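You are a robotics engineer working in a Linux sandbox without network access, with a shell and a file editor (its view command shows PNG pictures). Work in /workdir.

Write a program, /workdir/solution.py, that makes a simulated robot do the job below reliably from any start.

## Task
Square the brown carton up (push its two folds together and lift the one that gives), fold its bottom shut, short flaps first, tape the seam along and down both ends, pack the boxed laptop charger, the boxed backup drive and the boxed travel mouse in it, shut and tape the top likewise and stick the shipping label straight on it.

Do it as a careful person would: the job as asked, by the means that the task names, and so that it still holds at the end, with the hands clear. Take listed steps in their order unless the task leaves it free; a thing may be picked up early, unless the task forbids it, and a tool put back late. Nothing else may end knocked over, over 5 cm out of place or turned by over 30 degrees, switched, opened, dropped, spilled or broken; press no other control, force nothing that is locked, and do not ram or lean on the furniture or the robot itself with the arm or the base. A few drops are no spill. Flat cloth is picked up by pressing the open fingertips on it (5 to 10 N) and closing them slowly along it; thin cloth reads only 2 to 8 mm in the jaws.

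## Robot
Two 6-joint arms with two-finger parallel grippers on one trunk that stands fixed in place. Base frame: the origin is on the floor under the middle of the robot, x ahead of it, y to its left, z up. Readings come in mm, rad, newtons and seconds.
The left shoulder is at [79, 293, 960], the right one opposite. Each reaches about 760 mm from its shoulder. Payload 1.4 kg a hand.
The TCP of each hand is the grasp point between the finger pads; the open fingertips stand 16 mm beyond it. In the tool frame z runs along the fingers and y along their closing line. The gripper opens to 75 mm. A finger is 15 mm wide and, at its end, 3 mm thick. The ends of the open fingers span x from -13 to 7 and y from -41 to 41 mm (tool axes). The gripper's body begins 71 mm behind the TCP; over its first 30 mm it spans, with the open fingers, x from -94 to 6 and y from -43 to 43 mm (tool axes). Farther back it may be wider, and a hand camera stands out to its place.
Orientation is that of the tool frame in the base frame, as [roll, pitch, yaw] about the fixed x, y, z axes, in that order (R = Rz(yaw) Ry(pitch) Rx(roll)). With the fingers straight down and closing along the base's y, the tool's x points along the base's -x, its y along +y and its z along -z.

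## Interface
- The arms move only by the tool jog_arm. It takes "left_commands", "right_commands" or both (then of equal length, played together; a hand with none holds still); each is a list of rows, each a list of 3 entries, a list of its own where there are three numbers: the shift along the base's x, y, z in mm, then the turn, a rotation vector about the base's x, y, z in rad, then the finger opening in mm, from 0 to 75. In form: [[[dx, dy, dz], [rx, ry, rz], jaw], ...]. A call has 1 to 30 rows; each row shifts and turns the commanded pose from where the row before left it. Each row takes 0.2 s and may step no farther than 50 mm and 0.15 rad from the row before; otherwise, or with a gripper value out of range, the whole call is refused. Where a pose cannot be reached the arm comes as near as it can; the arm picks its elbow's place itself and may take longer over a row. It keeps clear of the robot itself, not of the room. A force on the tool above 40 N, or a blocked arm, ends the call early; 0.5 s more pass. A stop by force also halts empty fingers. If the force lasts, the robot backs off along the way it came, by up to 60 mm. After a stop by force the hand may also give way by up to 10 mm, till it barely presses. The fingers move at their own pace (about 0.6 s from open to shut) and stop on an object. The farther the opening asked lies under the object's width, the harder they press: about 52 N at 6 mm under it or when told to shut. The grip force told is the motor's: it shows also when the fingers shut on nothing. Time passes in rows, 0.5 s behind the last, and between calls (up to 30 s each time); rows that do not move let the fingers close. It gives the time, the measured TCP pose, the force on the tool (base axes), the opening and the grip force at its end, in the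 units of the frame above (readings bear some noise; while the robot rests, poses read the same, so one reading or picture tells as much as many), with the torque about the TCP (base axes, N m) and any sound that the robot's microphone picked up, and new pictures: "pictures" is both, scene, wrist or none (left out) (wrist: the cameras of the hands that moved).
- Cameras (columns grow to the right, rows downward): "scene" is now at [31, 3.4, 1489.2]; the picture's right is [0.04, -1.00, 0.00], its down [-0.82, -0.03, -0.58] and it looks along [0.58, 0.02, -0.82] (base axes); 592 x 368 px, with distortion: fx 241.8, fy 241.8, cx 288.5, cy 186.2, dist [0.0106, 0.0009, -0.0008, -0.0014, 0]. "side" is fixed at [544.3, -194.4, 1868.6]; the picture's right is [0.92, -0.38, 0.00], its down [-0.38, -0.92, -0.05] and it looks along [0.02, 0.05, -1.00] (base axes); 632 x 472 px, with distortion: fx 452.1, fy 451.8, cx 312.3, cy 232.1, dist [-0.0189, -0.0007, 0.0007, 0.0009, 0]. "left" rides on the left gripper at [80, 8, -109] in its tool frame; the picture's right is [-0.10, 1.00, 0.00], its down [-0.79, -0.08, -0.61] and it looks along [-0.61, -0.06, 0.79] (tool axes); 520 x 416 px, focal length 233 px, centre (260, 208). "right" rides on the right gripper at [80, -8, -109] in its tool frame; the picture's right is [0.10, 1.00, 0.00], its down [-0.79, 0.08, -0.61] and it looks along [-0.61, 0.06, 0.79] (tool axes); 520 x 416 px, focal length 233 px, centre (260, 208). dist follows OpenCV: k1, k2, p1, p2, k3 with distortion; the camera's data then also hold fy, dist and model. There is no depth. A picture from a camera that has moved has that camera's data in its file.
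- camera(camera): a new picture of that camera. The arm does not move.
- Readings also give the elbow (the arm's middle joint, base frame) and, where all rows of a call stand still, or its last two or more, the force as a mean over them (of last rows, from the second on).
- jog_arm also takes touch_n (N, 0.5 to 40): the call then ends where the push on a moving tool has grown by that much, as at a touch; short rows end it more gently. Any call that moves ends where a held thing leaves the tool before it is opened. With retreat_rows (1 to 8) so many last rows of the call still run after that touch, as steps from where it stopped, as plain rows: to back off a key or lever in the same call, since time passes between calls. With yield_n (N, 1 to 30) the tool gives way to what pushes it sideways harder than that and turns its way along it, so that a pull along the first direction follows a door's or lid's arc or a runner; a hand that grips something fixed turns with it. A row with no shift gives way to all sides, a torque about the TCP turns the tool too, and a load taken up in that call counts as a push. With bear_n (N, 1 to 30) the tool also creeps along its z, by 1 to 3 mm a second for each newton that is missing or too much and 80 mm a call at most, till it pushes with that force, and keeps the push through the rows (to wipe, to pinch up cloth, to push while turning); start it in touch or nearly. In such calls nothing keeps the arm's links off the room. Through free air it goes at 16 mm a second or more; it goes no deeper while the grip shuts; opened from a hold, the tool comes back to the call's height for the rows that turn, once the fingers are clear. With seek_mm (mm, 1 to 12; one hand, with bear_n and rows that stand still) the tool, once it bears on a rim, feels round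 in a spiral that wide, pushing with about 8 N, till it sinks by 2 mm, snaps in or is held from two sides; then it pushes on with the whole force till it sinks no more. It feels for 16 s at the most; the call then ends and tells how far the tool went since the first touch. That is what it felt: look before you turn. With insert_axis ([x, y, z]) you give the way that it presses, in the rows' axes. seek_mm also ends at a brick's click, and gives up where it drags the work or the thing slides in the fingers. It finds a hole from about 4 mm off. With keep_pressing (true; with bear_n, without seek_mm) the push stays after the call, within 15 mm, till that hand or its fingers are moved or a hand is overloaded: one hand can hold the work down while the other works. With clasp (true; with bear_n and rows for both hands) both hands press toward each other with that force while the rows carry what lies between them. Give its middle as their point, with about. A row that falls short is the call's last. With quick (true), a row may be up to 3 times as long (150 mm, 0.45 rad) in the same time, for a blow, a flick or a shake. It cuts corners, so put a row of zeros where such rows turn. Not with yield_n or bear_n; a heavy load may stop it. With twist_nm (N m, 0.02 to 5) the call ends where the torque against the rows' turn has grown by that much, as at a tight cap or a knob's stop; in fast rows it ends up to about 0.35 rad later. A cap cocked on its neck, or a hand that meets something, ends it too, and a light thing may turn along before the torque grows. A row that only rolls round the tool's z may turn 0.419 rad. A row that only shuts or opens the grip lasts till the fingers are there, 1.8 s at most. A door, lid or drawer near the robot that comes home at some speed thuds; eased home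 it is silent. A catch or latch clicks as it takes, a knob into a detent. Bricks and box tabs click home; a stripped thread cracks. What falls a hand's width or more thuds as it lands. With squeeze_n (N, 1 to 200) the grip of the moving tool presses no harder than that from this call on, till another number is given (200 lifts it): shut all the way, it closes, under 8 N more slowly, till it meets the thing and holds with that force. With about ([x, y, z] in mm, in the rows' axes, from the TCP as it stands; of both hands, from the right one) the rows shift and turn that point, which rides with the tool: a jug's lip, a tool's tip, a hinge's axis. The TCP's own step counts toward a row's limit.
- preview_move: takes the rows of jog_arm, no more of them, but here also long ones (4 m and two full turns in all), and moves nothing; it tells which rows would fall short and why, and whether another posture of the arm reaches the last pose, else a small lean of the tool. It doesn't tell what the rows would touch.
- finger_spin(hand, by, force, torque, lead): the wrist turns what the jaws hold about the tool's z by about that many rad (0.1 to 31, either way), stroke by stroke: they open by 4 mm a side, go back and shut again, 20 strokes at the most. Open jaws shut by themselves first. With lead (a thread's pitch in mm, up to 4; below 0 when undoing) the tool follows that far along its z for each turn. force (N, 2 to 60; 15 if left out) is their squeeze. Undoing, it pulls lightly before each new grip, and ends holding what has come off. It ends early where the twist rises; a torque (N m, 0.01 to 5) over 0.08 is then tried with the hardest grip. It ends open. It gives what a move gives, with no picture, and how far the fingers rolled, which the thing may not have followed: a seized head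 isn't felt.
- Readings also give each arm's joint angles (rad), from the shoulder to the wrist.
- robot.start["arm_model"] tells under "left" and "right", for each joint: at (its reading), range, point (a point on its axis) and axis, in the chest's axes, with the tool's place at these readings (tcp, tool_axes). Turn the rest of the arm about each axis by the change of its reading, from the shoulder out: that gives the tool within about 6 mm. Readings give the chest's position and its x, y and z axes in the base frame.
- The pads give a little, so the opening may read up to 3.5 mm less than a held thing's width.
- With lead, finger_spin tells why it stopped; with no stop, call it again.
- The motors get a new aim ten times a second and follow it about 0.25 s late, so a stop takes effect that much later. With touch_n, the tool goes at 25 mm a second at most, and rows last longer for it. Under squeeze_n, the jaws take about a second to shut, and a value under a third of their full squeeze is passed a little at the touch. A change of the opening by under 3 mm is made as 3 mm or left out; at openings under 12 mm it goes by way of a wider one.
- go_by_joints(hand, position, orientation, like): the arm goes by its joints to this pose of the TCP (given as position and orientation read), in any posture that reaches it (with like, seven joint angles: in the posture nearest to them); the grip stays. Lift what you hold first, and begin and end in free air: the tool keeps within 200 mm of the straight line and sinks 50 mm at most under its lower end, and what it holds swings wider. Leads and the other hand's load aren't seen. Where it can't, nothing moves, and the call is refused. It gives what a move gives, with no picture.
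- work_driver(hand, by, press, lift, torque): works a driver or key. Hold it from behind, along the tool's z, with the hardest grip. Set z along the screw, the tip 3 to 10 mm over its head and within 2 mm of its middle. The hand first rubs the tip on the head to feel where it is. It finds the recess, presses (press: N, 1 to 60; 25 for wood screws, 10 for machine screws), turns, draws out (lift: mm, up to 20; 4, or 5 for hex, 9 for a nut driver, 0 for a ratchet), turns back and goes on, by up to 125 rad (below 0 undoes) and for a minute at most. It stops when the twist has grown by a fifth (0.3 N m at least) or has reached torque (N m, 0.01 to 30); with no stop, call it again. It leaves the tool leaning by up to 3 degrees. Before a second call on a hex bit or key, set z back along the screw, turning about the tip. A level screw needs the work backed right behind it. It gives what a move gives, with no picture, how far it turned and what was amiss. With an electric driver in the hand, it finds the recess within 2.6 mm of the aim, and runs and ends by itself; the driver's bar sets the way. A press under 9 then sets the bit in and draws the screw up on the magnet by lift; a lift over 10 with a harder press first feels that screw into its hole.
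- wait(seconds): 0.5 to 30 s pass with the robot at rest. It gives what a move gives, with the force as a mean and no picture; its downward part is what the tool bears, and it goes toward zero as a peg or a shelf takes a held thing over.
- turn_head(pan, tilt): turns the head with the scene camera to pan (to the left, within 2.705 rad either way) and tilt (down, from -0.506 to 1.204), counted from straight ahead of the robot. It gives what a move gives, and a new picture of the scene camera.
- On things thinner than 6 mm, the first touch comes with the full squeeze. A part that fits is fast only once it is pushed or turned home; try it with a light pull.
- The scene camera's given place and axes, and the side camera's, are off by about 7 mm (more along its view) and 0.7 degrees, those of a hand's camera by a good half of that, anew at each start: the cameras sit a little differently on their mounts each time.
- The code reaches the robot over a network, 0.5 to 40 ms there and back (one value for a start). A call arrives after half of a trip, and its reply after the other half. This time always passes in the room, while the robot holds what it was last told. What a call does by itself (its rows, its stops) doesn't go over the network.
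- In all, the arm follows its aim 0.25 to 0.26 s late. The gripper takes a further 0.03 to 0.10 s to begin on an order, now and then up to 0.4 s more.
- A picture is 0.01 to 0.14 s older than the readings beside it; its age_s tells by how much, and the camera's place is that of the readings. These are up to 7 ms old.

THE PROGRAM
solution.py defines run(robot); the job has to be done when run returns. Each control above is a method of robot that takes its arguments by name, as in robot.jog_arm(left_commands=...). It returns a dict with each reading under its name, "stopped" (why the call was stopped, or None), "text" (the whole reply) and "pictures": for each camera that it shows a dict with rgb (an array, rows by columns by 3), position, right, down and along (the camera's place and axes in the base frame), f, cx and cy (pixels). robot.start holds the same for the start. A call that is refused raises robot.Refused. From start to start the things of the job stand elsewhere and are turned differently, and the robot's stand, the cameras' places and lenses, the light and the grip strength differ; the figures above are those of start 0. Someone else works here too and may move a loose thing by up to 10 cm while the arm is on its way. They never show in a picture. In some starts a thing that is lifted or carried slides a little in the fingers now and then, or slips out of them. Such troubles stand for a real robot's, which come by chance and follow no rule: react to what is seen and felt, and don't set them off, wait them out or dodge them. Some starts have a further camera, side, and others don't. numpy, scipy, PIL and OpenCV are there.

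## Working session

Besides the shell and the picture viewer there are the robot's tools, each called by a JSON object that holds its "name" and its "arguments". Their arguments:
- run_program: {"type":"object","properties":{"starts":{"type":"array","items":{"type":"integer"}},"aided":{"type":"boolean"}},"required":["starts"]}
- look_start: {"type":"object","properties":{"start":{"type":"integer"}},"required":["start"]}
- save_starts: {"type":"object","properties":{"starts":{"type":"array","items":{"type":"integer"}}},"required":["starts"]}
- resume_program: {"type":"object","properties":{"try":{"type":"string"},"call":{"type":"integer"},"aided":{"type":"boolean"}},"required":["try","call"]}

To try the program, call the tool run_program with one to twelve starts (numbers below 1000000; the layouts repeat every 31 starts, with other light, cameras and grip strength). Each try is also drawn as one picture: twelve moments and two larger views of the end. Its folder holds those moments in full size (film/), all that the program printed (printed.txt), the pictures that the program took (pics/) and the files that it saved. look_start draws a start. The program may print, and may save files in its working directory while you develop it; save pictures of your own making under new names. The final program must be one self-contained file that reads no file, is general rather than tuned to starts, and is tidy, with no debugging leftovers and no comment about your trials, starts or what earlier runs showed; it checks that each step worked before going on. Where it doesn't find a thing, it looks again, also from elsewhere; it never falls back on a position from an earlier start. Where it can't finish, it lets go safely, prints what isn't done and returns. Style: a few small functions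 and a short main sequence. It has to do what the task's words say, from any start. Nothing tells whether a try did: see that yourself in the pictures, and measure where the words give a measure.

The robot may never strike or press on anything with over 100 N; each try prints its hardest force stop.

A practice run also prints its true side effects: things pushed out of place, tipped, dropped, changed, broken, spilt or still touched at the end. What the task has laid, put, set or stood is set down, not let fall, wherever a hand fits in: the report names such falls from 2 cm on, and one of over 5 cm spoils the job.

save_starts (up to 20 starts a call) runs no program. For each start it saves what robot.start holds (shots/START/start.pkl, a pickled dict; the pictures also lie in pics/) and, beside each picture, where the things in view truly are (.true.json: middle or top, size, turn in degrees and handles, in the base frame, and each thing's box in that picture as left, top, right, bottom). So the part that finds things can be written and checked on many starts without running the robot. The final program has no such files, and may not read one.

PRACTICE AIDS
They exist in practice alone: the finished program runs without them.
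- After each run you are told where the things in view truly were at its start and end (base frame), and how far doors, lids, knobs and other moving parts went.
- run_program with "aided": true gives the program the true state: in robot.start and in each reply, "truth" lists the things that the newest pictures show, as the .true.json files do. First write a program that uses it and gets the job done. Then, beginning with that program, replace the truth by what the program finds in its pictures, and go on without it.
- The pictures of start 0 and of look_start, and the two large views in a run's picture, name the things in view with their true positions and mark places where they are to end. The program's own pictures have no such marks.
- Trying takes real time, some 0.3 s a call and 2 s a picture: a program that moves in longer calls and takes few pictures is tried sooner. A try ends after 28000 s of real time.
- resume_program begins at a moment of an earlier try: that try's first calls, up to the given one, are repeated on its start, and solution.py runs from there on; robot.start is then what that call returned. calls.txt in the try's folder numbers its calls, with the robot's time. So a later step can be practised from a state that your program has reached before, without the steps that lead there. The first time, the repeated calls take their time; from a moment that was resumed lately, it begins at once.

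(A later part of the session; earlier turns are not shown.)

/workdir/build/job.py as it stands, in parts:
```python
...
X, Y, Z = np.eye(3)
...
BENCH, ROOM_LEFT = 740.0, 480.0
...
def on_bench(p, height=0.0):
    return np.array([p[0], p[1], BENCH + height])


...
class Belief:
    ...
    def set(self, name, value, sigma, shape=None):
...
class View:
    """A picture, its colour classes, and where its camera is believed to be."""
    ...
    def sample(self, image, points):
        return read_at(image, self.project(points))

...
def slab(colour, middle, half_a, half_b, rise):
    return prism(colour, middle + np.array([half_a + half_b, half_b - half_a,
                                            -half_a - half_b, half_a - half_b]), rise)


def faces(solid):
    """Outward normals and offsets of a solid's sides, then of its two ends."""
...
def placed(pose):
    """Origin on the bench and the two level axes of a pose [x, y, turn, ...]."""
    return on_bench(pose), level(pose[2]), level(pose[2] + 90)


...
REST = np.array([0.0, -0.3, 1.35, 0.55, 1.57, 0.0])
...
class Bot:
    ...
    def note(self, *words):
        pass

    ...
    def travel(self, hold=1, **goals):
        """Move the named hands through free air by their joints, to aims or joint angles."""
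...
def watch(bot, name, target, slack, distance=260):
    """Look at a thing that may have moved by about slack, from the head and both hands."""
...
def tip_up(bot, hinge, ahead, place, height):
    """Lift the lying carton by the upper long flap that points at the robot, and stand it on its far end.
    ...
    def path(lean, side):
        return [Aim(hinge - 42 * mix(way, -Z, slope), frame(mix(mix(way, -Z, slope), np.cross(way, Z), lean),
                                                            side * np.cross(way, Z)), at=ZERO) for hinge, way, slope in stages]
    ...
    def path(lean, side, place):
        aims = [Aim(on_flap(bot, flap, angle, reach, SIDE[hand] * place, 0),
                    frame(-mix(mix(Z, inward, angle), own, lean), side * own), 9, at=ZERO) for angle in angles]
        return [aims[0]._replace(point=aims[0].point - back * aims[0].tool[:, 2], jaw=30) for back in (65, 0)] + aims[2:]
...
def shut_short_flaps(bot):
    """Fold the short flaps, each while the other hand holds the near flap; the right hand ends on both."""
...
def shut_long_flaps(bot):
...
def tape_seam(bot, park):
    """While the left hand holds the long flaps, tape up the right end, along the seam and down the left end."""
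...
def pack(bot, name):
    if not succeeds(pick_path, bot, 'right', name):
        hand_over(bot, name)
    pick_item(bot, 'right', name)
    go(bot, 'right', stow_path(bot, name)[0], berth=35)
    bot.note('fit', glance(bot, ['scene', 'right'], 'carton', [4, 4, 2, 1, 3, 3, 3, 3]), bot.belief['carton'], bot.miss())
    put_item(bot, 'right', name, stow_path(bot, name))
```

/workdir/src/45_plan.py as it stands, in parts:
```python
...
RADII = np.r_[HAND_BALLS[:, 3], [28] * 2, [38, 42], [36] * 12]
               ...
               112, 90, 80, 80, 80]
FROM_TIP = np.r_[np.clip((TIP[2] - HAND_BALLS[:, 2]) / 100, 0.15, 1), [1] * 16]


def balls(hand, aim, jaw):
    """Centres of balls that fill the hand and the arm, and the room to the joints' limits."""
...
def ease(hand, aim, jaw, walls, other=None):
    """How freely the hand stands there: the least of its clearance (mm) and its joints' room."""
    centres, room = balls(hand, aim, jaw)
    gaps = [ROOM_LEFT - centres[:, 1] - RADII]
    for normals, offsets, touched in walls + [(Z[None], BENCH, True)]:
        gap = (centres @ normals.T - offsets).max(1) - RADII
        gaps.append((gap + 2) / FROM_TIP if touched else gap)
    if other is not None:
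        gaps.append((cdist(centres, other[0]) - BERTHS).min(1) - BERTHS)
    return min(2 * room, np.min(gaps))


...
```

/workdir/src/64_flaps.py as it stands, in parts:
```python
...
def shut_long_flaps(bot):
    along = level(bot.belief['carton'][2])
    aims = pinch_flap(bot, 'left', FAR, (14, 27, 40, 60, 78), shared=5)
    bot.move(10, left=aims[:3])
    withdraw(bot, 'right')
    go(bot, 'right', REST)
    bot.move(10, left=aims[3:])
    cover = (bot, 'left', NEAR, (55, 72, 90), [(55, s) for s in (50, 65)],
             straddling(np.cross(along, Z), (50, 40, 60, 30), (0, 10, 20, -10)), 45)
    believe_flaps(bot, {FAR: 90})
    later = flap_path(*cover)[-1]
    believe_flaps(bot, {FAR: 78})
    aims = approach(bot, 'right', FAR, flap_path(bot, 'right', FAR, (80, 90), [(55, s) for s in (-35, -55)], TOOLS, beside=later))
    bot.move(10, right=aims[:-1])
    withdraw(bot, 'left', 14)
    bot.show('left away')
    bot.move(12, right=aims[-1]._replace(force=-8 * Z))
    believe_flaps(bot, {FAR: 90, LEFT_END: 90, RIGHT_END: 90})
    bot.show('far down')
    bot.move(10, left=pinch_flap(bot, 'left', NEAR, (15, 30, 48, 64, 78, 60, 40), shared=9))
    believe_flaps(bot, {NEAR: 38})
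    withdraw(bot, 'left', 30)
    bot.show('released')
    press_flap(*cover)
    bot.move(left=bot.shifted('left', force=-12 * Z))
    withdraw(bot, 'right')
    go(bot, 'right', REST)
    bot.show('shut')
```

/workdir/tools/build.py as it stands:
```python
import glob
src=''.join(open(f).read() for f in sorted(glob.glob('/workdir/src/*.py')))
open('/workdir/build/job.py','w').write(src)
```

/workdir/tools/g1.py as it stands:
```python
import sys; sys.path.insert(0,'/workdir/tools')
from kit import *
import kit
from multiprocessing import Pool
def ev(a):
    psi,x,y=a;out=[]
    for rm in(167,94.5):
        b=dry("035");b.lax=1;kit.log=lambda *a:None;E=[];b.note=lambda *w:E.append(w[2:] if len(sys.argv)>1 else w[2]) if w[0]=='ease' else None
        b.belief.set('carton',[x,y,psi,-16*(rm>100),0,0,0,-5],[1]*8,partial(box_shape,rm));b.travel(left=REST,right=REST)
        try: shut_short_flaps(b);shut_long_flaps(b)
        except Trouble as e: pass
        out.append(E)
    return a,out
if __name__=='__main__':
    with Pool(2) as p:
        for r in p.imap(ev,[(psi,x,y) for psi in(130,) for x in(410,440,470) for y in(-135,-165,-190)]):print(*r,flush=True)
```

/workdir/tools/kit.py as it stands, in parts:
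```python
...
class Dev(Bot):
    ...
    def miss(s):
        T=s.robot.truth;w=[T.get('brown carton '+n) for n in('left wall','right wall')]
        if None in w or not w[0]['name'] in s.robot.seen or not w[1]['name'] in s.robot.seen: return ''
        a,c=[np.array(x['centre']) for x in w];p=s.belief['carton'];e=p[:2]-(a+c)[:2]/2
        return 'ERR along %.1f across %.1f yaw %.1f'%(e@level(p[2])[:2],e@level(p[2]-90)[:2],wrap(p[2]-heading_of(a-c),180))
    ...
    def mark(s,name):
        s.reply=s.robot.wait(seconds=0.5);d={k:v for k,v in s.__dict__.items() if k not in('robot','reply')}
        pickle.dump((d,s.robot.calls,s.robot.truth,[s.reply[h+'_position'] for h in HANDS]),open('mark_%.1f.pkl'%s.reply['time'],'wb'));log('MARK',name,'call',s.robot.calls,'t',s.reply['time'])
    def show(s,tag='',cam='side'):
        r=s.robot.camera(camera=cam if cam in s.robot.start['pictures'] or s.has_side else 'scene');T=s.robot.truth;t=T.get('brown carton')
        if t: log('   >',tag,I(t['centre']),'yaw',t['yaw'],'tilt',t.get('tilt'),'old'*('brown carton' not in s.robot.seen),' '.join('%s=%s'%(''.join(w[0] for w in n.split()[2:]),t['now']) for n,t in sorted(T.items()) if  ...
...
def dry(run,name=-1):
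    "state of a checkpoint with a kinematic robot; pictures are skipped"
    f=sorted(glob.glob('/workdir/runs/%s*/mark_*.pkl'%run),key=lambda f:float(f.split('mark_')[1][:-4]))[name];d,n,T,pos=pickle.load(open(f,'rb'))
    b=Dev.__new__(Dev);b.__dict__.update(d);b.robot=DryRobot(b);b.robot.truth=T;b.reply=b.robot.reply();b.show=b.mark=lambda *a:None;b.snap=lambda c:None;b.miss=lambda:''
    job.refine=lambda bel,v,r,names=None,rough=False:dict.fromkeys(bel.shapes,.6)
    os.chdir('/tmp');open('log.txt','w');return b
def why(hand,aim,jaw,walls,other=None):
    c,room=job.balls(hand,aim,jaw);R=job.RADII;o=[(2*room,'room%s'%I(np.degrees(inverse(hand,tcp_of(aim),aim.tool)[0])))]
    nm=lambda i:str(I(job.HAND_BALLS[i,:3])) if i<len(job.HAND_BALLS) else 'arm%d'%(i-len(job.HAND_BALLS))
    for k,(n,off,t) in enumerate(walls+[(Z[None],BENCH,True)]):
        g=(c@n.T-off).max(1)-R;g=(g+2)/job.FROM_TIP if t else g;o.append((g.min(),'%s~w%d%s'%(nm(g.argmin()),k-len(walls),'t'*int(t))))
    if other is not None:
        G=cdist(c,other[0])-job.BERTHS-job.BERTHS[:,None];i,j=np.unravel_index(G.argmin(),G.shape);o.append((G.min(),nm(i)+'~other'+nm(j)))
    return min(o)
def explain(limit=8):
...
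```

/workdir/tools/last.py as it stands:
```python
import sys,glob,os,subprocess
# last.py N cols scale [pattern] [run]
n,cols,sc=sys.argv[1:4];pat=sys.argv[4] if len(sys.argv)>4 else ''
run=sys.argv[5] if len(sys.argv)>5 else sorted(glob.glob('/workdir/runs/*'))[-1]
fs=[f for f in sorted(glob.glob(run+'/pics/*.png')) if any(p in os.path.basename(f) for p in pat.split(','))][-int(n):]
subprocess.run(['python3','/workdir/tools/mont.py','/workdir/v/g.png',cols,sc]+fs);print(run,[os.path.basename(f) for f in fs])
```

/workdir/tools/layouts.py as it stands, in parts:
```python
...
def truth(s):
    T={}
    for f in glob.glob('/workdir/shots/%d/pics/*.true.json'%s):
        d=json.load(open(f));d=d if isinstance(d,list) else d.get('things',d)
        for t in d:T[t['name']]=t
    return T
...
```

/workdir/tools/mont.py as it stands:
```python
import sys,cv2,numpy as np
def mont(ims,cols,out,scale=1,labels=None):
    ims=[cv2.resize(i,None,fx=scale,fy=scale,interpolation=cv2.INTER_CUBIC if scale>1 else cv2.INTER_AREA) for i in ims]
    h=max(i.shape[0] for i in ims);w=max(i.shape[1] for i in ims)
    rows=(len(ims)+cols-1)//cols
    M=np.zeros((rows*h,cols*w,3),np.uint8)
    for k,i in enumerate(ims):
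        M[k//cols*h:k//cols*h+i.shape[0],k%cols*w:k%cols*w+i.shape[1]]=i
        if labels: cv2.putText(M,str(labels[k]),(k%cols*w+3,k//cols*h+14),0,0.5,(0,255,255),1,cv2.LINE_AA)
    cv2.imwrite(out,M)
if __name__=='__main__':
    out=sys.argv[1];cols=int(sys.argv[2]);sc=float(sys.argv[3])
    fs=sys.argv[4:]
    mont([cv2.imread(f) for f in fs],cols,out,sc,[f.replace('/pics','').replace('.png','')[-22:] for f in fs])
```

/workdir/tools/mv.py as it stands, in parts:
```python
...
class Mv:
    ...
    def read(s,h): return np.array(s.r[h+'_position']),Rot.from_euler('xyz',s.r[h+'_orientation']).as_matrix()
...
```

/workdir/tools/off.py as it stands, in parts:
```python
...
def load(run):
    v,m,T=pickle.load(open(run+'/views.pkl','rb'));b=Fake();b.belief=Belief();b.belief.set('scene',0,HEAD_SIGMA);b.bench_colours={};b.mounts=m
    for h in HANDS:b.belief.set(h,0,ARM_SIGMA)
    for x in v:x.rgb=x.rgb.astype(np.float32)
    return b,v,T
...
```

```bash
cd /workdir; tail -22 runs/102_start1/log.txt | cut -c1-200; python3 tools/last.py 6 3 0.8 . ; grep -A14 "covered" runs/082_start1/log.txt | cut -c1-140
```

```text
press_fla:1206 963 r [ 406 -242  830] e [-7 -5  0] [0 1 1] F [ 0 -2  4] g75 
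   > right [ 470 -133  787] yaw -51.0 tilt 90  btf=-1.7 ftf=-5.3 lbf=89.7 ltf=90.4 lw=88.0 rbf=89.7 rtf=90.3 
withdraw:1167 965 l [ 320 -125  908] e [1 0 6] [0 0 0] F [ 2  0 -1] g0 
   > covered [ 470 -133  787] yaw -51.0 tilt 90  btf=-1.7 ftf=-5.3 lbf=89.7 ltf=90.6 lw=88.0 rbf=89.7 rtf=90.5 
   # ease left -7 (-53, 30, -5)
go:834 969 l [ 410  -48 1000] e [1 0 1] [0 1 2] F [ 0 -1 -1] g0 
go:835 971 l [398 -33 928] e [-2  3  4] [1 0 1] F [0 0 1] g30 
   # fit 0.43 [ 414.1 -186.1  129.6    1.5   83.    92.3   -1.7   -6.3] ERR along -2.7 across -0.1 yaw 0.5
pinch_fla:1155 973 l [431 -79 895] e [-3  3  3] [1 0 0] F [-1  1  1] g30 
pinch_fla:1156 975 l [430 -81 896] e [-4  2  3] [1 0 0] F [-2  2  1] g2 
pinch_fla:1158 976 l [432 -80 896] e [-3  3  4] [1 0 0] F [-1  1  8] g2 
shut_long:1253 978 l [ 398 -107  883] e [-4  2  4] [-1  1  1] F [-3  1  6] g2 
withdraw:1167 980 r [ 398 -248  914] e [-3 -2 -4] [0 0 0] F [ 1  0 -1] g75 
go:835 984 r [ 437 -299 1329] e [-2  1 -9] [-1  1  1] F [1 0 0] g75 
shut_long:1256 986 l [ 382 -144  901] e [ -5 -23  54] [-21  -2  -3] F [-9  2 23] g3 
   # ease left 16 (-41, 40, 0)
   # ease right 20 (-80, 60, 0)
go:835 991 r [ 479 -207  903] e [ 9  2 17] [ 0 -4  1] F [-2  4 27] g0 
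   # fit 0.11 [ 425.2 -204.2  124.7    2.    68.5   84.3  -10.    76. ] ERR along 17.2 across 1.2 yaw -2.8
  TROUBLE stopped in row 7 (right hand): the force on the tool passed its limit at 44 N (the readings are from [] [array([ 486, -212,  902])]
FAILED Trouble('stopped in row 7 (right hand): the force on the tool passed its limit at 44 N (the readings are from after the stop); the commanded pose is n [('run', 10), ('shut_long_flaps', 1263), (
   >  [ 490 -173  847] yaw -54.0 tilt 105  bbf=90.0 btf=-1.9 ftf=49.2 lbf=89.7 ltf=88.5 lw=88.0 rbf=89.7 rtf=85.2 
/workdir/runs/102_start1 ['590_left.png', '591_right.png', '600_scene.png', '601_left.png', '602_right.png', '604_side.png']
   > covered [ 377 -208  861] yaw -51.0 tilt 90  bbf=-7.5 fbf=7.4 ftf=-2.2 lbf=83.7 lw=88.0 rbf=81.6 
MARK shorts call 161 t 320.2
   # ease left 1 (-52, 10, -8)
go:787 324 l [412   1 972] e [-1  1 -4] [1 1 0] F [ 1 -1  0] g30 
   # fit 0.48 [ 439.4 -164.5  128.9   -2.    81.8   92.2    7.3   -7.8] ERR along -2.9 across -0.5 yaw -0.1
pinch_fla:1075 327 l [452 -45 968] e [-1  2  3] [0 0 0] F [-2  1  0] g30 
pinch_fla:1076 329 l [453 -45 967] e [-1  2  2] [0 0 0] F [-3  2  1] g2 
pinch_fla:1078 330 l [452 -45 967] e [-2  2  2] [0 0 0] F [0 2 7] g2 
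shut_long:1173 332 l [412 -82 950] e [-2 -3  5] [-2  1  0] F [-2  1  4] g2 
withdraw:1087 334 r [ 428 -228  982] e [ 0 -1 -5] [0 0 0] F [ 0  0 -1] g74 
go:787 338 r [ 438 -298 1334] e [-1  2 -3] [-1  1  1] F [0 0 2] g74 
shut_long:1176 340 l [401 -90 923] e [-2 -2  4] [-1  1 -1] F [0 0 4] g2 
   # ease left 20 (-41, 50, 0)
   # ease right 19 (80, 70, -30)
go:787 348 r [ 498 -193  959] e [ 0 -2  1] [ 0  0 -1] F [-3 -1 -1] g0 
```

View /workdir/v/g.png

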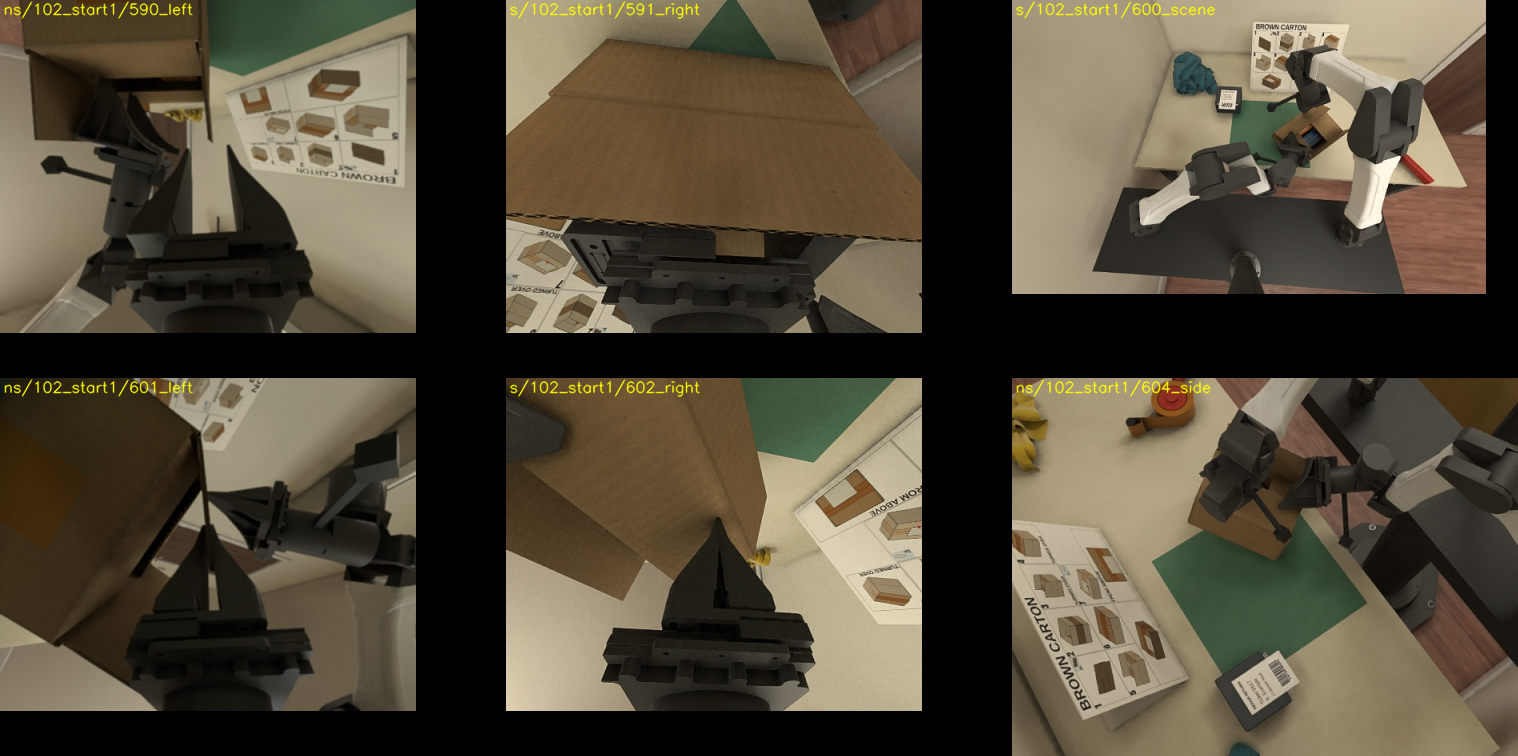

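```bash
cd /workdir && cat > tools/h2.py <<'EOF'
import sys; sys.path.insert(0,'/workdir/tools')
from kit import *
from mont import mont
st=pickle.load(open('/workdir/shots/1/start.pkl','rb'))
ims=[]
for z in(860,900):
  for c in('scene','side'):
    v=View(c,st['pictures'][c])
    x,y=np.meshgrid(np.arange(400,-200,-2.5),np.arange(600,-600,-2.5),indexing='ij')
    im=cv2.convertScaleAbs(v.sample(v.rgb,np.dstack([x,y,0*x+z]))[...,::-1],alpha=1.8)
    for g in range(0,301,50):cv2.line(im,(0,int((400-g)/2.5)),(480,int((400-g)/2.5)),(0,0,255) if g==200 else (255,200,0),1)
    ims.append(im)
mont(ims,2,'/workdir/v/g.png',1.3,['scene860','side860','scene900','side900'])
EOF
python3 tools/h2.py
```

```text
(no output)
```

View /workdir/v/g.png

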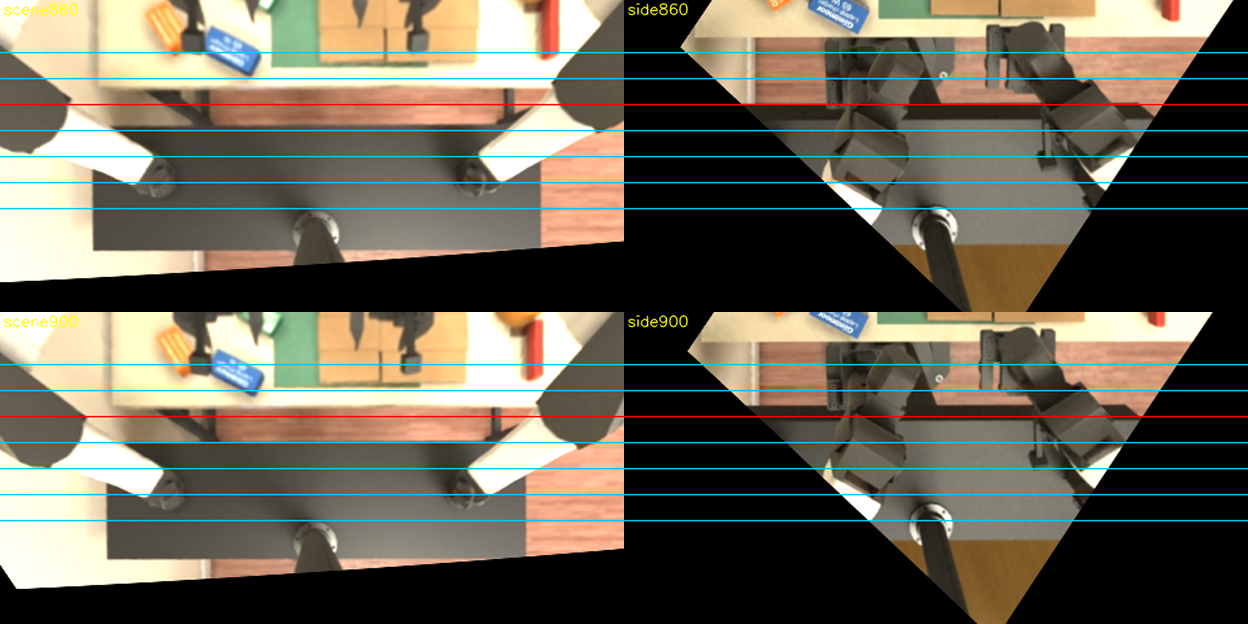

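```bash
cd /workdir && python3 - <<'EOF'
p='src/45_plan.py';s=open(p).read()
s=s.replace("""[1] * 16]
""","""[1] * 16]
FURNITURE = [(Z[None], BENCH, True), (-Y[None], -ROOM_LEFT, False),
             (*faces(slab('dark', np.array([40, 0, 770]), 125 * X, 435 * Y, 85 * Z)), False)]
""")
s=s.replace("""    gaps = [ROOM_LEFT - centres[:, 1] - RADII]
    for normals, offsets, touched in walls + [(Z[None], BENCH, True)]:""","""    gaps = []
    for normals, offsets, touched in walls + FURNITURE:""")
open(p,'w').write(s)
p='tools/kit.py';s=open(p).read()
s=s.replace("walls+[(Z[None],BENCH,True)]","walls+job.FURNITURE");open(p,'w').write(s)
EOF
python3 tools/build.py; cat > tools/g5.py <<'EOF'
import sys; sys.path.insert(0,'/workdir/tools')
from kit import *
explain()
for x,y in((414,-185),(440,-165)):
  for rm in(94.5,):
    b=dry('035');b.belief.set('carton',[x,y,130,-16*(rm>100),0,0,0,-5],[1]*8,partial(box_shape,rm));b.travel(left=REST,right=REST)
    print(x,y);shut_short_flaps(b);shut_long_flaps(b)
EOF
python3 tools/g5.py
```

```text
414 -185
   pinch_flap left (-41, 49, 12) []
   flap_path right (80, 77, 30) ['4:6 [  3  13 -27]~w-3', '5:6 [  3  18 -41]~w-3', '6:2 arm10~otherarm1']
   pinch_flap right (-35, 64, 16) []
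   flap_path left (-50, 40, -90) []
   flap_path right (40, 70, 0) []
   pinch_flap left (-11, 8, 81) ['2:-0 [-49 -13 -27]~other[-90  20 -71]', '3:-0 [-49   3 -27]~other[-90  20 -71]', '4:0 [-35  -3 -12]~other[-62  18 -41]', '5:-6 [-64 -33 -81]~w-2', '6:-6 [-64   0 -81]~w-2']
   flap_path left (-40, 40, 0) []
   flap_path right (-80, 60, 0) []
   pinch_flap left (-63, 15, -42) ['0:4 [  86    0 -124]~w2', '5:8 [  3  13 -27]~w-1', '6:-4 [-23  13 -27]~w-1']
   flap_path left (-50, 30, 0) ['0:7 [-90 -20 -71]~otherarm9', '4:6 [ 3 -2  3]~w-3t', '5:2 [ 3 -2  3]~w-3t']
440 -165
   pinch_flap left (-41, 49, 12) []
   flap_path right (80, 77, 30) ['4:6 [  3  13 -27]~w-3', '5:6 [  3  18 -41]~w-3', '6:6 [  3  20 -71]~w-3']
   pinch_flap right (-35, 64, 16) []
   flap_path left (-50, 40, -90) []
   flap_path right (40, 70, 0) []
   pinch_flap left (-40, 2, 78) ['6:-3 room[ 59  55 126 -89 109 -77]']
   flap_path left (-40, 40, 0) []
   flap_path right (80, 60, 0) []
   pinch_flap left (-56, 8, -40) ['6:-4 room[ 43  55 127 -90  73  78]']
   flap_path left (-50, 50, 0) []
```

```bash
cd /workdir && sed -i 's/(14, 27, 40, 60, 78)/(14, 27, 40, 58, 72)/; s/believe_flaps(bot, {FAR: 78})/believe_flaps(bot, {FAR: 72})/; s/FAR, (80, 90), \[/FAR, (76, 90), [/; s/(15, 30, 48, 64, 78, 60, 40)/(15, 30, 46, 60, 74, 57, 38)/; s/{NEAR: 38}/{NEAR: 35}/' src/64_flaps.py && python3 tools/build.py && sed -i 's/for psi in(130,) for x in(410,440,470) for y in(-135,-165,-190)/for psi in(124,130,136) for x in(435,460,485) for y in(-145,-180)/' tools/g1.py && python3 tools/g1.py
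```

```text
(124, 435, -145) [[14, 2, 14, 20, 12, 7, 15, 20, 2, 20], [14, 10, 14, 20, 12, 3, 15, 20, 2, 20]]
(124, 435, -180) [[14, 6, 14, 20, 12, 7, 15, 20, 2, 20], [14, 9, 14, 20, 12, 5, 15, 20, 2, 20]]
(124, 460, -145) [[14, 6, 14, 20, 12, 7, 15, 20, 2, 20], [14, 8, 14, 20, 12, 5, 15, 20, 2, 20]]
(124, 460, -180) [[14, 4, 14, 20, 12, 7, 15, 20, 2, 20], [14, 8, 14, 20, 12, 7, 15, 20, 2, 20]]
(124, 485, -145) [[14, 2, 14, 20, 12, 7, 15, 18, 2, 20], [14, 8, 14, 20, 12, 6, 15, 20, 2, 20]]
(124, 485, -180) [[14, 2, 14, 20, 12, 7, 15, 19, 2, 18], [14, 6, 14, 20, 12, 7, 15, 20, 2, 20]]
(130, 435, -145) [[14, 6, 14, 20, 12, 7, 15, 20, 2, 20], [14, 8, 14, 20, 12, 0, 15, 20, 2, 20]]
(130, 435, -180) [[14, 1, 14, 20, 12, 7, 15, 20, 2, 20], [14, 2, 14, 20, 12, 3, 15, 20, 2, 20]]
(130, 460, -145) [[14, 2, 14, 20, 12, 7, 15, 20, 2, 20], [14, 6, 14, 20, 12, 5, 15, 20, 2, 20]]
(130, 460, -180) [[14, 0, 14, 20, 12, 7, 15, 20, 2, 20], [14, 2, 14, 20, 12, 7, 15, 20, 2, 20]]
(130, 485, -145) [[14, 2, 14, 20, 12, 7, 15, 20, 2, 18], [14, 6, 14, 20, 12, 7, 15, 20, 2, 20]]
(130, 485, -180) [[14, 0, 14, 20, 12, 7, 15, 20, 2, 10], [14, 1, 14, 20, 12, 7, 15, 20, 2, 20]]
(136, 435, -145) [[14, -2, 14, 20, 12, 7, 15, 20, 2, 20], [14, 0, 14, 20, 12, -4, 15, 20, 2, 20]]
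(136, 435, -180) [[14, -5, 14, 20, 12, 7, 15, 20, 2, 18], [14, -5, 14, 20, 12, -4, 15, 20, 2, 20]]
(136, 460, -145) [[14, -2, 14, 20, 12, 7, 15, 20, 2, 20], [14, 0, 14, 20, 12, 5, 15, 20, 2, 20]]
(136, 460, -180) [[14, -5, 14, 20, 12, 7, 15, 20, 2, 16], [14, -5, 14, 20, 12, 7, 15, 20, 2, 18]]
(136, 485, -145) [[14, -4, 14, 20, 12, 7, 15, 19, 2, 20], [14, -2, 14, 20, 12, 7, 15, 20, 2, 16]]
(136, 485, -180) [[14, -5, 14, 20, 12, 7, 15, 19, 2, 18], [14, -5, 14, 20, 12, 7, 15, 20, 2, 2]]
```

```bash
cd /workdir && tools/sol <<'EOF'
b.edge=(X,280.);place=[455,-160,127]
origin, _, v = placed(b.belief['carton'])
tip_up(b, origin + (AXLE_HEIGHT - FLAP) * v + (SHORT + 1.5 * BOARD) * Z, -v, place, UPRIGHT)
b.note(watch(b,'carton',on_bench(b.belief['carton'],90),[15,15,8,1,5,5,5,10])[1],b.belief['carton'],b.miss());b.mark('upright')
for name in PACKING:
    pack(b,name)
b.note(watch(b,'carton',on_bench(b.belief['carton'],90),[8,8,4,1,4,4,4,4])[1],b.belief['carton'],b.miss());b.mark('packed')
b.note([(n[6:12],I(t['centre']),t['yaw'],t.get('tilt')) for n,t in b.robot.truth.items() if 'boxed' in n])
shut_short_flaps(b);shut_long_flaps(b);b.mark('top shut')
tape_seam(b,[425,-590,32]);b.show('taped');b.mark('top taped')
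EOF
```

```text
(no output)
```

{"name": "resume_program", "arguments": {"try": "097_start1", "call": 345, "aided": true}}

```text
start 1: the program ran to its end; ended at 1104 s after 284 calls; force stops 0; side effects: carton front top is still touched; ct gun is still touched; picture: runs/103_start1/film.png
truly, at the start (base frame, mm): brown carton middle [450.0, -115.0, 742.0], turned -90.0 degrees; boxed laptop charger middle [350.0, 186.0, 757.0], turned 62.0 degrees; brown carton inside top [410.0, -115.0, 818.0], turned -90.0 degrees; boxed backup drive middle [489.0, 132.0, 752.0], turned -122.0 degrees; boxed travel mouse middle [402.0, 323.0, 758.0], turned 32.0 degrees; shipping label middle [614.0, 120.0, 815.0], turned -90.0 degrees; brown carton left bottom flap middle [370.0, -85.0, 748.0], turned to 0.0 degrees (shut 90.0, open 0.0); brown carton front bottom flap middle [366.0, -115.0, 742.0], turned to 0.0 degrees (shut 90.0, open 0.0); brown carton left wall middle [450.0, -85.0, 748.0], turned to 2.0 degrees (shut 90.0, open 0.0); brown carton back bottom flap middle [366.0, -265.0, 751.0], turned to 0.0 degrees (shut 90.0, open 0.0); brown carton back wall middle [450.0, -265.0, 751.0], turned to 178.0 degrees (shut 90.0, open 0.0); brown carton left top flap middle [530.0, -85.0, 748.0], turned to 0.0 degrees (shut 90.0, open 0.0); brown carton front top flap middle [534.0, -115.0, 742.0], turned to 0.0 degrees (shut 90.0, open 0.0); brown carton back top flap middle [534.0, -265.0, 751.0], turned to 0.0 degrees (shut 90.0, open 0.0); label feeder middle [640.0, 120.0, 777.0], turned -90.0 degrees
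truly, at the end (base frame, mm): brown carton middle [528.0, -134.0, 787.0], turned -58.0 degrees; boxed laptop charger middle [432.0, -197.0, 764.0], turned 123.0 degrees; boxed travel mouse middle [495.0, -161.0, 789.0], turned -58.0 degrees; shipping label middle [614.0, 120.0, 815.0], turned -90.0 degrees; brown carton left top flap middle [429.0, -119.0, 829.0], turned to 90.0 degrees (shut 90.0, open 0.0); brown carton front top flap middle [496.0, -155.0, 833.0], turned to 90.1 degrees (shut 90.0, open 0.0); brown carton left wall middle [407.0, -87.0, 787.0], turned to 88.1 degrees (shut 90.0, open 0.0); red tape gun middle [396.0, -71.0, 983.0], turned -58.0 degrees; brown carton back top flap middle [433.0, -200.0, 833.0], turned to 90.3 degrees (shut 90.0, open 0.0); brown carton right top flap middle [500.0, -236.0, 829.0], turned to 90.0 degrees (shut 90.0, open 0.0); brown carton back wall middle [401.0, -220.0, 787.0], turned to 91.9 degrees (shut 90.0, open 0.0); brown carton right bottom flap middle [500.0, -236.0, 745.0], turned to 89.7 degrees (shut 90.0, open 0.0); brown carton right wall middle [521.0, -268.0, 787.0], turned to 88.1 degrees (shut 90.0, open 0.0); label feeder middle [640.0, 120.0, 777.0], turned -90.0 degrees; carton leaflet middle [840.0, -190.0, 873.0], turned -90.0 degrees
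truly, parts that move: brown carton left bottom flap turns from 90 (shut) to 0 (open) degrees: 0 at the start, 0 to 89.9 on the way, 89.7 at the end; brown carton front bottom flap turns from 90 (shut) to 0 (open) degrees: 0 at the start, 0 to 90.2 on the way, 90 at the end; brown carton left wall turns from 90 (shut) to 0 (open) degrees: 2 at the start, 2 to 88.1 on the way, 88.1 at the end; brown carton back bottom flap turns from 90 (shut) to 0 (open) degrees: 0 at the start, 0 to 90.2 on the way, 90 at the end; brown carton back wall turns from 90 (shut) to 0 (open) degrees: 178 at the start, 91.9 to 178 on the way, 91.9 at the end; brown carton left top flap turns from 90 (shut) to 0 (open) degrees: 0 at the start, 0 to 90 on the way, 90 at the end; brown carton front top flap turns from 90 (shut) to 0 (open) degrees: 0 at the start, -27.6 to 90.3 on the way, 90.1 at the end; brown carton back top flap turns from 90 (shut) to 0 (open) degrees: 0 at the start, -8.5 to 90.3 on the way, 90.3 at the end
```

```bash
cd /workdir && grep -v "^go:" runs/103_start1/log.txt | grep -v "pick_item\|# way\|relocate\|# ease\|withdraw\|pinch_fla.*g2\|put_item\|arrive\| miss \|> put\|tip_up" | cut -c1-140 | head -110
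```

```text
watch:913 660 l [ 385  -36 1056] e [2 3 7] [ 0 -1  1] F [0 0 0] g75 
watch:913 660 r [ 355 -261 1050] e [ 1 -2  1] [ 0 -1  0] F [0 0 0] g74 
   # 0.6767317939609236 [ 453.3 -165.1  130.8    1.9    0.4    1.1    1.3   -3.1] ERR along -1.3 across -0.2 yaw 0.1
MARK upright call 365 t 661.7
   # spot (360, 60, 120) 18
   # fit 0.4300254452926209 [ 460.1 -171.7  126.3    2.4   -0.2   -1.3    3.3   -6.2] ERR along 3.7 across -2.8 yaw 1.1
   # spot (360, 60, 180) 18
   # fit 0.48257372654155495 [ 464.  -172.   125.5    2.4    0.3   -0.2    2.2   -4.1] ERR along 0.2 across -1.1 yaw 0.1
   # spot (360, 60, 120) 18
   # fit 0.5091383812010444 [ 464.3 -172.4  125.5    2.6   -0.1    0.     3.3   -4. ] ERR along -0.3 across -1.1 yaw 0.2
watch:913 891 l [ 393  -49 1057] e [0 2 8] [ 0 -1  1] F [-2  1 -1] g75 
watch:913 891 r [ 360 -271 1048] e [ 0 -3 -1] [ 0 -1  0] F [0 0 0] g75 
   # 0.7116788321167883 [ 465.2 -172.8  125.7    2.1    0.1    0.7    1.6   -3.8] ERR along -1.2 across -0.5 yaw 0.3
MARK packed call 489 t 892.8
   # [('laptop', array([ 434, -193,  764]), 126.0, 0), ('backup', array([ 492, -154,  759]), -55.0, 0), ('travel', array([ 495, -153,  789])
   # fit 0.43 [ 465.6 -173.   125.3    2.6   -1.9    1.8    1.6   -3.2] ERR along -1.5 across -0.4 yaw -0.0
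pinch_fla:1157 901 l [ 353 -144  905] e [-4  6  5] [1 0 0] F [-2  2  0] g30 
shut_shor:1225 906 l [ 346 -153  905] e [-2  3  6] [ 1 -1  0] F [0 0 7] g2 
shut_shor:1232 916 r [ 445 -252  833] e [-15  -1   0] [0 3 0] F [-4  0  3] g0 
   > right [ 528 -130  787] yaw -56.0 tilt 90  bbf=90.0 btf=-8.5 ftf=-5.4 lbf=89.7 lw=88.0 rtf=85.9 
shut_shor:1234 918 r [ 487 -293  902] e [-2 -2  0] [-1  0  0] F [-3  1 -2] g0 
   > free [ 528 -130  787] yaw -56.0 tilt 90  bbf=90.0 ftf=-5.4 lbf=89.7 lw=88.0 rbf=89.7 rtf=42.0 
   # fit 0.61 [ 466.2 -176.1  124.6    2.4   -0.1   51.1   -1.1   -4.2] ERR along -1.3 across -0.1 yaw 0.1
pinch_fla:1157 934 r [ 445 -295  893] e [-7 -2  1] [0 0 0] F [1 0 2] g30 
shut_shor:1239 938 r [ 444 -296  893] e [-3  0  1] [0 0 0] F [-1  1 14] g2 
   # fit 0.46 [ 467.  -178.2  124.3    2.9   -2.2   50.4   -8.2   -4.5] ERR along -2.2 across 0.3 yaw 0.3
press_fla:1208 947 l [ 407 -149  847] e [ 1 -2 15] [-1 -1  0] F [-1 -2  5] g0 
   > left [ 528 -132  787] yaw -56.0 tilt 90  btf=-7.1 ftf=-5.4 ltf=73.2 lw=88.0 rbf=89.7 rtf=42.0 
   # fit 0.5 [ 466.5 -177.2  124.1    2.    72.8   41.6   -2.1   -5.1] ERR along -1.1 across 0.4 yaw 0.2
press_fla:1208 959 r [ 456 -230  832] e [-6 -1  1] [0 1 1] F [0 0 5] g75 
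   > right [ 528 -131  787] yaw -56.0 tilt 90  btf=-1.6 ftf=-5.4 lbf=89.7 ltf=89.0 lw=88.0 rbf=89.7 rtf=89.2 
   > covered [ 528 -131  787] yaw -56.0 tilt 90  btf=-1.6 ftf=-5.4 lbf=89.7 ltf=89.3 lw=88.0 rbf=89.7 rtf=89.6 
   # fit 0.42 [ 465.8 -176.7  123.9    2.    78.    92.1   -1.7   -5.2] ERR along -0.4 across 0.1 yaw 0.0
pinch_fla:1157 968 l [482 -57 899] e [-3  2  7] [ 0 -1  0] F [-2  0  0] g30 
shut_long:1255 973 l [445 -82 886] e [-4  0  7] [-1  0  0] F [-3  2  8] g2 
shut_long:1258 981 l [428 -94 857] e [-6 -2  4] [-1  1 -1] F [-1  0  4] g2 
   # fit 0.55 [ 465.  -178.9  122.6    2.3   84.6   87.8    0.5   70.5] ERR along -1.0 across -0.0 yaw 0.1
shut_long:1265 989 r [ 508 -209  857] e [-5  1  7] [1 0 0] F [ 0 -1 15] g0 
   > left away [ 528 -134  787] yaw -58.0 tilt 90  bbf=90.0 btf=-1.6 fbf=90.0 ftf=76.5 lbf=89.7 ltf=89.3 lw=88.0 rbf=89.7 rtf=88.4 
shut_long:1268 993 r [ 506 -211  837] e [-6  0  1] [0 1 0] F [1 0 8] g0 
   > far down [ 528 -134  787] yaw -58.0 tilt 90  bbf=90.0 btf=-1.6 fbf=90.0 ftf=90.2 lbf=89.7 ltf=89.9 lw=88.0 rbf=89.7 rtf=89.9 
   # fit 0.47 [ 464.6 -177.7  122.7    1.3   87.3   84.5   -2.    91.3] ERR along -0.2 across -0.0 yaw 0.2
pinch_fla:1157 999 l [ 355 -148  902] e [0 1 9] [ 0 -1  0] F [0 1 0] g30 
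shut_long:1271 1007 l [ 387 -127  886] e [2 3 6] [ 0 -1  1] F [1 2 2] g2 
   > released [ 528 -135  787] yaw -58.0 tilt 90  btf=32.2 ftf=90.3 lbf=89.7 ltf=90.0 lw=88.0 rbf=89.7 rtf=90.0 
   # fit 0.56 [ 465.8 -179.1  122.6    2.3   90.8   79.3   32.2   92.2] ERR along -1.6 across 0.5 yaw 0.1
press_fla:1208 1021 l [ 411 -137  845] e [-3  2  9] [0 0 1] F [-2  1  5] g45 
   > left [ 528 -135  787] yaw -58.0 tilt 90  btf=85.3 ftf=90.3 ltf=89.9 lw=88.0 rbf=89.7 rtf=89.9 
shut_long:1276 1022 l [ 412 -135  840] e [-3  3  4] [0 0 1] F [-3  0 13] g45 
   > shut [ 528 -135  787] yaw -58.0 tilt 90  btf=90.3 ftf=90.3 ltf=90.0 lw=88.0 rbf=89.7 rtf=90.0 
MARK top shut call 575 t 1029.1
   # gun fit 0.6914893617021277
take_gun:957 1039 r [ 342 -672  772] e [-3 -3  3] [-1  0  1] F [0 0 1] g60 
take_gun:958 1041 r [ 343 -671  771] e [-2 -2  2] [-1  0  0] F [ 0 -1  2] g22 
take_gun:962 1042 r [ 343 -670  810] e [-2 -1 -4] [0 0 0] F [ 0 -1 -5] g22 
tape_seam:1368 1044 r [ 346 -671  885] e [ 0 -2 -4] [0 0 0] F [ 0  1 -4] g22 
tape_seam:1369 1051 r [ 563 -342  872] e [-5 -3 -4] [ 0  1 -1] F [ 1  0 -5] g22 
tape_seam:1370 1054 r [ 531 -289  774] e [-4 -2 -4] [0 0 1] F [ 2 -2 -4] g22 
bear_down:1361 1055 l [ 409 -132  834] e [-6  6 -3] [1 0 0] F [-1 -2 23] g45 
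   ~ heard: snap, rip
   # heard ['rip', 'rip', 'snap', 'rip', 'rip']
bear_down:1361 1068 l [ 411 -135  840] e [-3  3  3] [1 0 0] F [-2  0 13] g45 
   # heard ['rip', 'rip', 'rip', 'rip', 'rip']
hold_besi:1355 1087 l [ 473 -100  838] e [-22  16  -8] [2 2 1] F [ 1 -1  0] g0 !!-1
hold_besi:1356 1088 l [ 479 -104  843] e [-16  12   7] [1 0 1] F [0 0 2] g0 !!-1
bear_down:1361 1090 l [ 479 -103  839] e [-16  13   3] [1 0 0] F [-1  1 10] g0 !!-1
  TROUBLE a pose is out of reach ['right hand out of reach, approached as far as the arm can: row 2 (row 2: the arm would meet the other arm
FAILED Trouble('a pose is out of reach') [('run', 14), ('tape_seam', 1380), ('lay', 1333)]
   >  [ 528 -134  787] yaw -58.0 tilt 90  btf=90.3 ftf=90.1 ltf=90.0 lw=88.1 rbf=89.7 rtf=90.0 
```

```bash
cd /workdir; sed -n '/MARK upright/,/# fit/p' runs/103_start1/log.txt | cut -c1-130; sed -n '/tape_seam:1370/,$p' runs/103_start1/log.txt | sed 's/array//g' | cut -c1-420 | awk '{print substr($0,1,($0~/TROUBLE/)?420:125)}'; python3 tools/last.py 1 1 1.6 side
```

```text
MARK upright call 365 t 661.7
   # ease right -86 (0, 90, -63)
go:837 665 r [ 439 -301 1330] e [-1 -1 -8] [-1  1  1] F [ 0  0 -1] g74 
   # ease left 16 (0, 90, 117)
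go:837 669 l [344 186 856] e [-5  2  4] [0 0 1] F [1 0 0] g75 
   # relocate charger True 0.46 0.6 [348.9 184.3  62.8] [349.1 183.9  62.7]
pick_item:1493 670 l [346 186 815] e [-3  2  6] [0 0 1] F [0 0 0] g75 
arrive:650 672 l [347 185 782] e [-2  1  5] [0 0 0] F [0 0 1] g75 
arrive:653 673 l [347 185 777] e [-4  2  4] [0 0 1] F [-1  0  1] g75 
pick_item:1495 676 l [348 184 777] e [-3  1  4] [0 0 0] F [-1  0  1] g54 
pick_item:1498 678 l [347 184 851] e [-2  0 -1] [0 0 0] F [ 1  0 -4] g54 
   # spot (360, 60, 120) 18
   # way left 0 -14 -13
go:837 682 l [360  61 855] e [0 1 3] [-1  0 -1] F [-2  1 -3] g54 
put_item:1505 682 l [360  60 855] e [0 0 3] [-1  0 -1] F [-1  1 -2] g54 
arrive:650 684 l [358  60 814] e [-2  0  5] [ 0  0 -1] F [ 0  1 -2] g54 
arrive:653 685 l [359  61 808] e [-2  1  3] [ 0  0 -1] F [-2  0 -2] g54 
put_item:1507 687 l [361  59 778] e [-1 -1  5] [ 0  0 -1] F [ 0  0 -2] g54 
   > put charger [ 509 -112  787] yaw -49.0 tilt 90  bbf=90.1 fbf=90.1 ftf=-5.4 lbf=89.8 lw=88.1 rbf=89.8 
put_item:1511 689 l [361  60 778] e [0 1 5] [0 0 0] F [0 1 0] g60 
put_item:1512 691 l [360  62 852] e [0 2 0] [0 0 0] F [ 0 -1  0] g60 
go:837 695 l [ 439  304 1339] e [-1  4  1] [1 1 0] F [ 0  0 -1] g60 
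   # ease right 16 (0, 90, 60)
go:837 700 r [361  60 853] e [1 0 1] [ 0 -1  1] F [-1 -1  0] g74 
   # relocate charger True 0.66 0.84 [360.  60. 120.] [360.6  59.7 118.9]
pick_item:1493 702 r [358  56 812] e [-3 -4  3] [0 0 1] F [ 0 -1  1] g74 
arrive:650 704 r [360  58 779] e [-1 -2  2] [0 0 1] F [0 1 1] g74 
arrive:653 705 r [359  58 777] e [-3 -3  1] [0 0 1] F [-2 -1  0] g74 
pick_item:1495 708 r [360  61 777] e [-1 -1  2] [0 0 0] F [0 0 1] g54 
pick_item:1498 710 r [360  57 844] e [-1 -3 -8] [-1  0  0] F [ 1  0 -4] g54 
   # way right 1 -19 -18
go:836 714 r [ 531 -162 1142] e [-10  -3 -19] [-1  3 -1] F [ 1  0 -2] g54 !!0
go:837 716 r [ 450 -173  974] e [-5 -5 -6] [-2  1  0] F [ 0  1 -2] g54 
   # fit 0.4300254452926209 [ 460.1 -171.7  126.3    2.4   -0.2   -1.3    3.3   -6.2] ERR along 3.7 across -2.8 yaw 1.1
tape_seam:1370 1054 r [ 531 -289  774] e [-4 -2 -4] [0 0 1] F [ 2 -2 -4] g22 
bear_down:1361 1055 l [ 409 -132  834] e [-6  6 -3] [1 0 0] F [-1 -2 23] g45 
   # -126.5 -58.0 miss [ 3 -4 -3] [-2  2  2] [0 0 0] [-2  1 -5]
   # -126.5 -58.0 miss [-2  0  1] [-1  3  2] [0 0 0] [ 1 -1 -5]
   # -120.5 -58.0 miss [0 2 0] [0 1 2] [0 0 0] [-5 -1 -4]
   # -120.5 -58.0 miss [0 3 1] [0 0 1] [0 0 0] [-7  2 -4]
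   # -120.5 -48.0 miss [ 1  1 -3] [-1 -1  2] [1 0 0] [-6  1 -6]
   ~ heard: snap, rip
   # -120.5 -38.0 miss [0 1 0] [ 0 -2  3] [1 0 0] [-6  1 -6]
   # -120.5 -28.0 miss [ 1  0 -1] [ 0 -1  3] [1 0 0] [-6  1 -6]
   # -120.5 -18.0 miss [0 0 0] [ 0 -1  4] [1 0 0] [-5  0 -5]
   # -120.5 -8.0 miss [ 0 -1  0] [ 0 -1  4] [1 0 0] [-7  1 -6]
   # -120.5 -8.0 miss [-2 -1  3] [1 0 2] [0 0 0] [-3  0 -6]
   # heard ['rip', 'rip', 'snap', 'rip', 'rip']
   # -121.5 8 miss [1 0 0] [1 0 2] [0 0 0] [ 0  0 -4]
bear_down:1361 1068 l [ 411 -135  840] e [-3  3  3] [1 0 0] F [-2  0 13] g45 
   # -115.5 18 miss [ 0  0 -1] [1 0 2] [0 0 0] [ 0  0 -5]
   # -101 18 miss [ 3 -3  0] [-1  2  2] [0 0 0] [-3  1 -3]
   # -101 18 miss [ 2 -3  1] [-3  4  2] [0 0 0] [ 1 -1 -4]
   # -101 13 miss [-2 -2 -2] [-1  5  1] [ 0  0 -1] [-1  0  0]
   # -101 13 miss [-3  0 -1] [1 5 1] [ 0  0 -2] [ 0 -1  2]
   # -91 13 miss [-1  3  0] [1 3 0] [ 0  0 -2] [-3  1  4]
   # -81 13 miss [-2  3  0] [2 1 0] [ 0  0 -2] [-2  2  4]
   # -71 13 miss [0 1 0] [2 0 0] [ 0  0 -2] [-3  1  4]
   # -61 13 miss [-3  2  1] [ 4 -1 -1] [ 0  0 -1] [-2  0  5]
   # -51 13 miss [0 1 0] [ 4 -1  0] [ 0  0 -2] [-2  1  3]
   # -41 13 miss [-1  1  0] [ 5 -2  0] [ 0  0 -2] [-2  0  5]
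   # -31 13 miss [-2  1  1] [ 6 -3 -1] [ 0  0 -1] [-3  1  4]
   # -31 13 miss [1 1 0] [ 6 -3  0] [ 0  0 -1] [-2  1  0]
   # heard ['rip', 'rip', 'rip', 'rip', 'rip']
withdraw:1169 1084 l [ 394 -106  918] e [1 1 5] [ 0 -1  0] F [ 1 -2  0] g44 
hold_besi:1355 1087 l [ 473 -100  838] e [-22  16  -8] [2 2 1] F [ 1 -1  0] g0 !!-1
hold_besi:1356 1088 l [ 479 -104  843] e [-16  12   7] [1 0 1] F [0 0 2] g0 !!-1
bear_down:1361 1090 l [ 479 -103  839] e [-16  13   3] [1 0 0] F [-1  1 10] g0 !!-1
   # -30 13 miss [ 1 -1  0] [ 5 -3  0] [ 0  0 -1] [-1  0  0]
   # -30 13 miss [-1  0  1] [ 6 -3 -1] [0 0 0] [0 1 2]
   # -20 13 miss [ 2 -3 -1] [ 5 -1  1] [ 0  0 -1] [0 0 2]
   # -10 13 miss [2 1 0] [ 3 -2  0] [ 0  0 -1] [-1  0  4]
   # 0 13 miss [1 0 0] [ 3 -2  0] [0 0 0] [-1  2  3]
   # 10 13 miss [5 0 0] [-1 -1  0] [0 0 0] [-1  0  5]
   # 20 13 miss [1 2 2] [-1 -2 -1] [0 0 1] [0 2 3]
   # 30 13 miss [ 2 -1  0] [-2 -2  0] [0 0 1] [1 1 4]
   # 40 13 miss [ 2 -2  0] [-4  0  0] [0 0 1] [0 0 3]
   # 50 13 miss [ 0 -3  0] [-4  1  0] [0 0 1] [ 1 -1  2]
   # 60 13 miss [-1 -2  1] [-3  2  0] [0 0 1] [-1  0  2]
   # 70 13 miss [-4 -3 -1] [0 4 0] [0 0 1] [ 0 -1  1]
  TROUBLE a pose is out of reach ['right hand out of reach, approached as far as the arm can: row 2 (row 2: the arm would meet the other arm; short by 6.0 mm and 0.017 rad)'] [([ 378,  -12, 1021])]
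FAILED Trouble('a pose is out of reach') [('run', 14), ('tape_seam', 1380), ('lay', 1333)]
   >  [ 528 -134  787] yaw -58.0 tilt 90  btf=90.3 ftf=90.1 ltf=90.0 lw=88.1 rbf=89.7 rtf=90.0 
/workdir/runs/103_start1 ['682_side.png']
```

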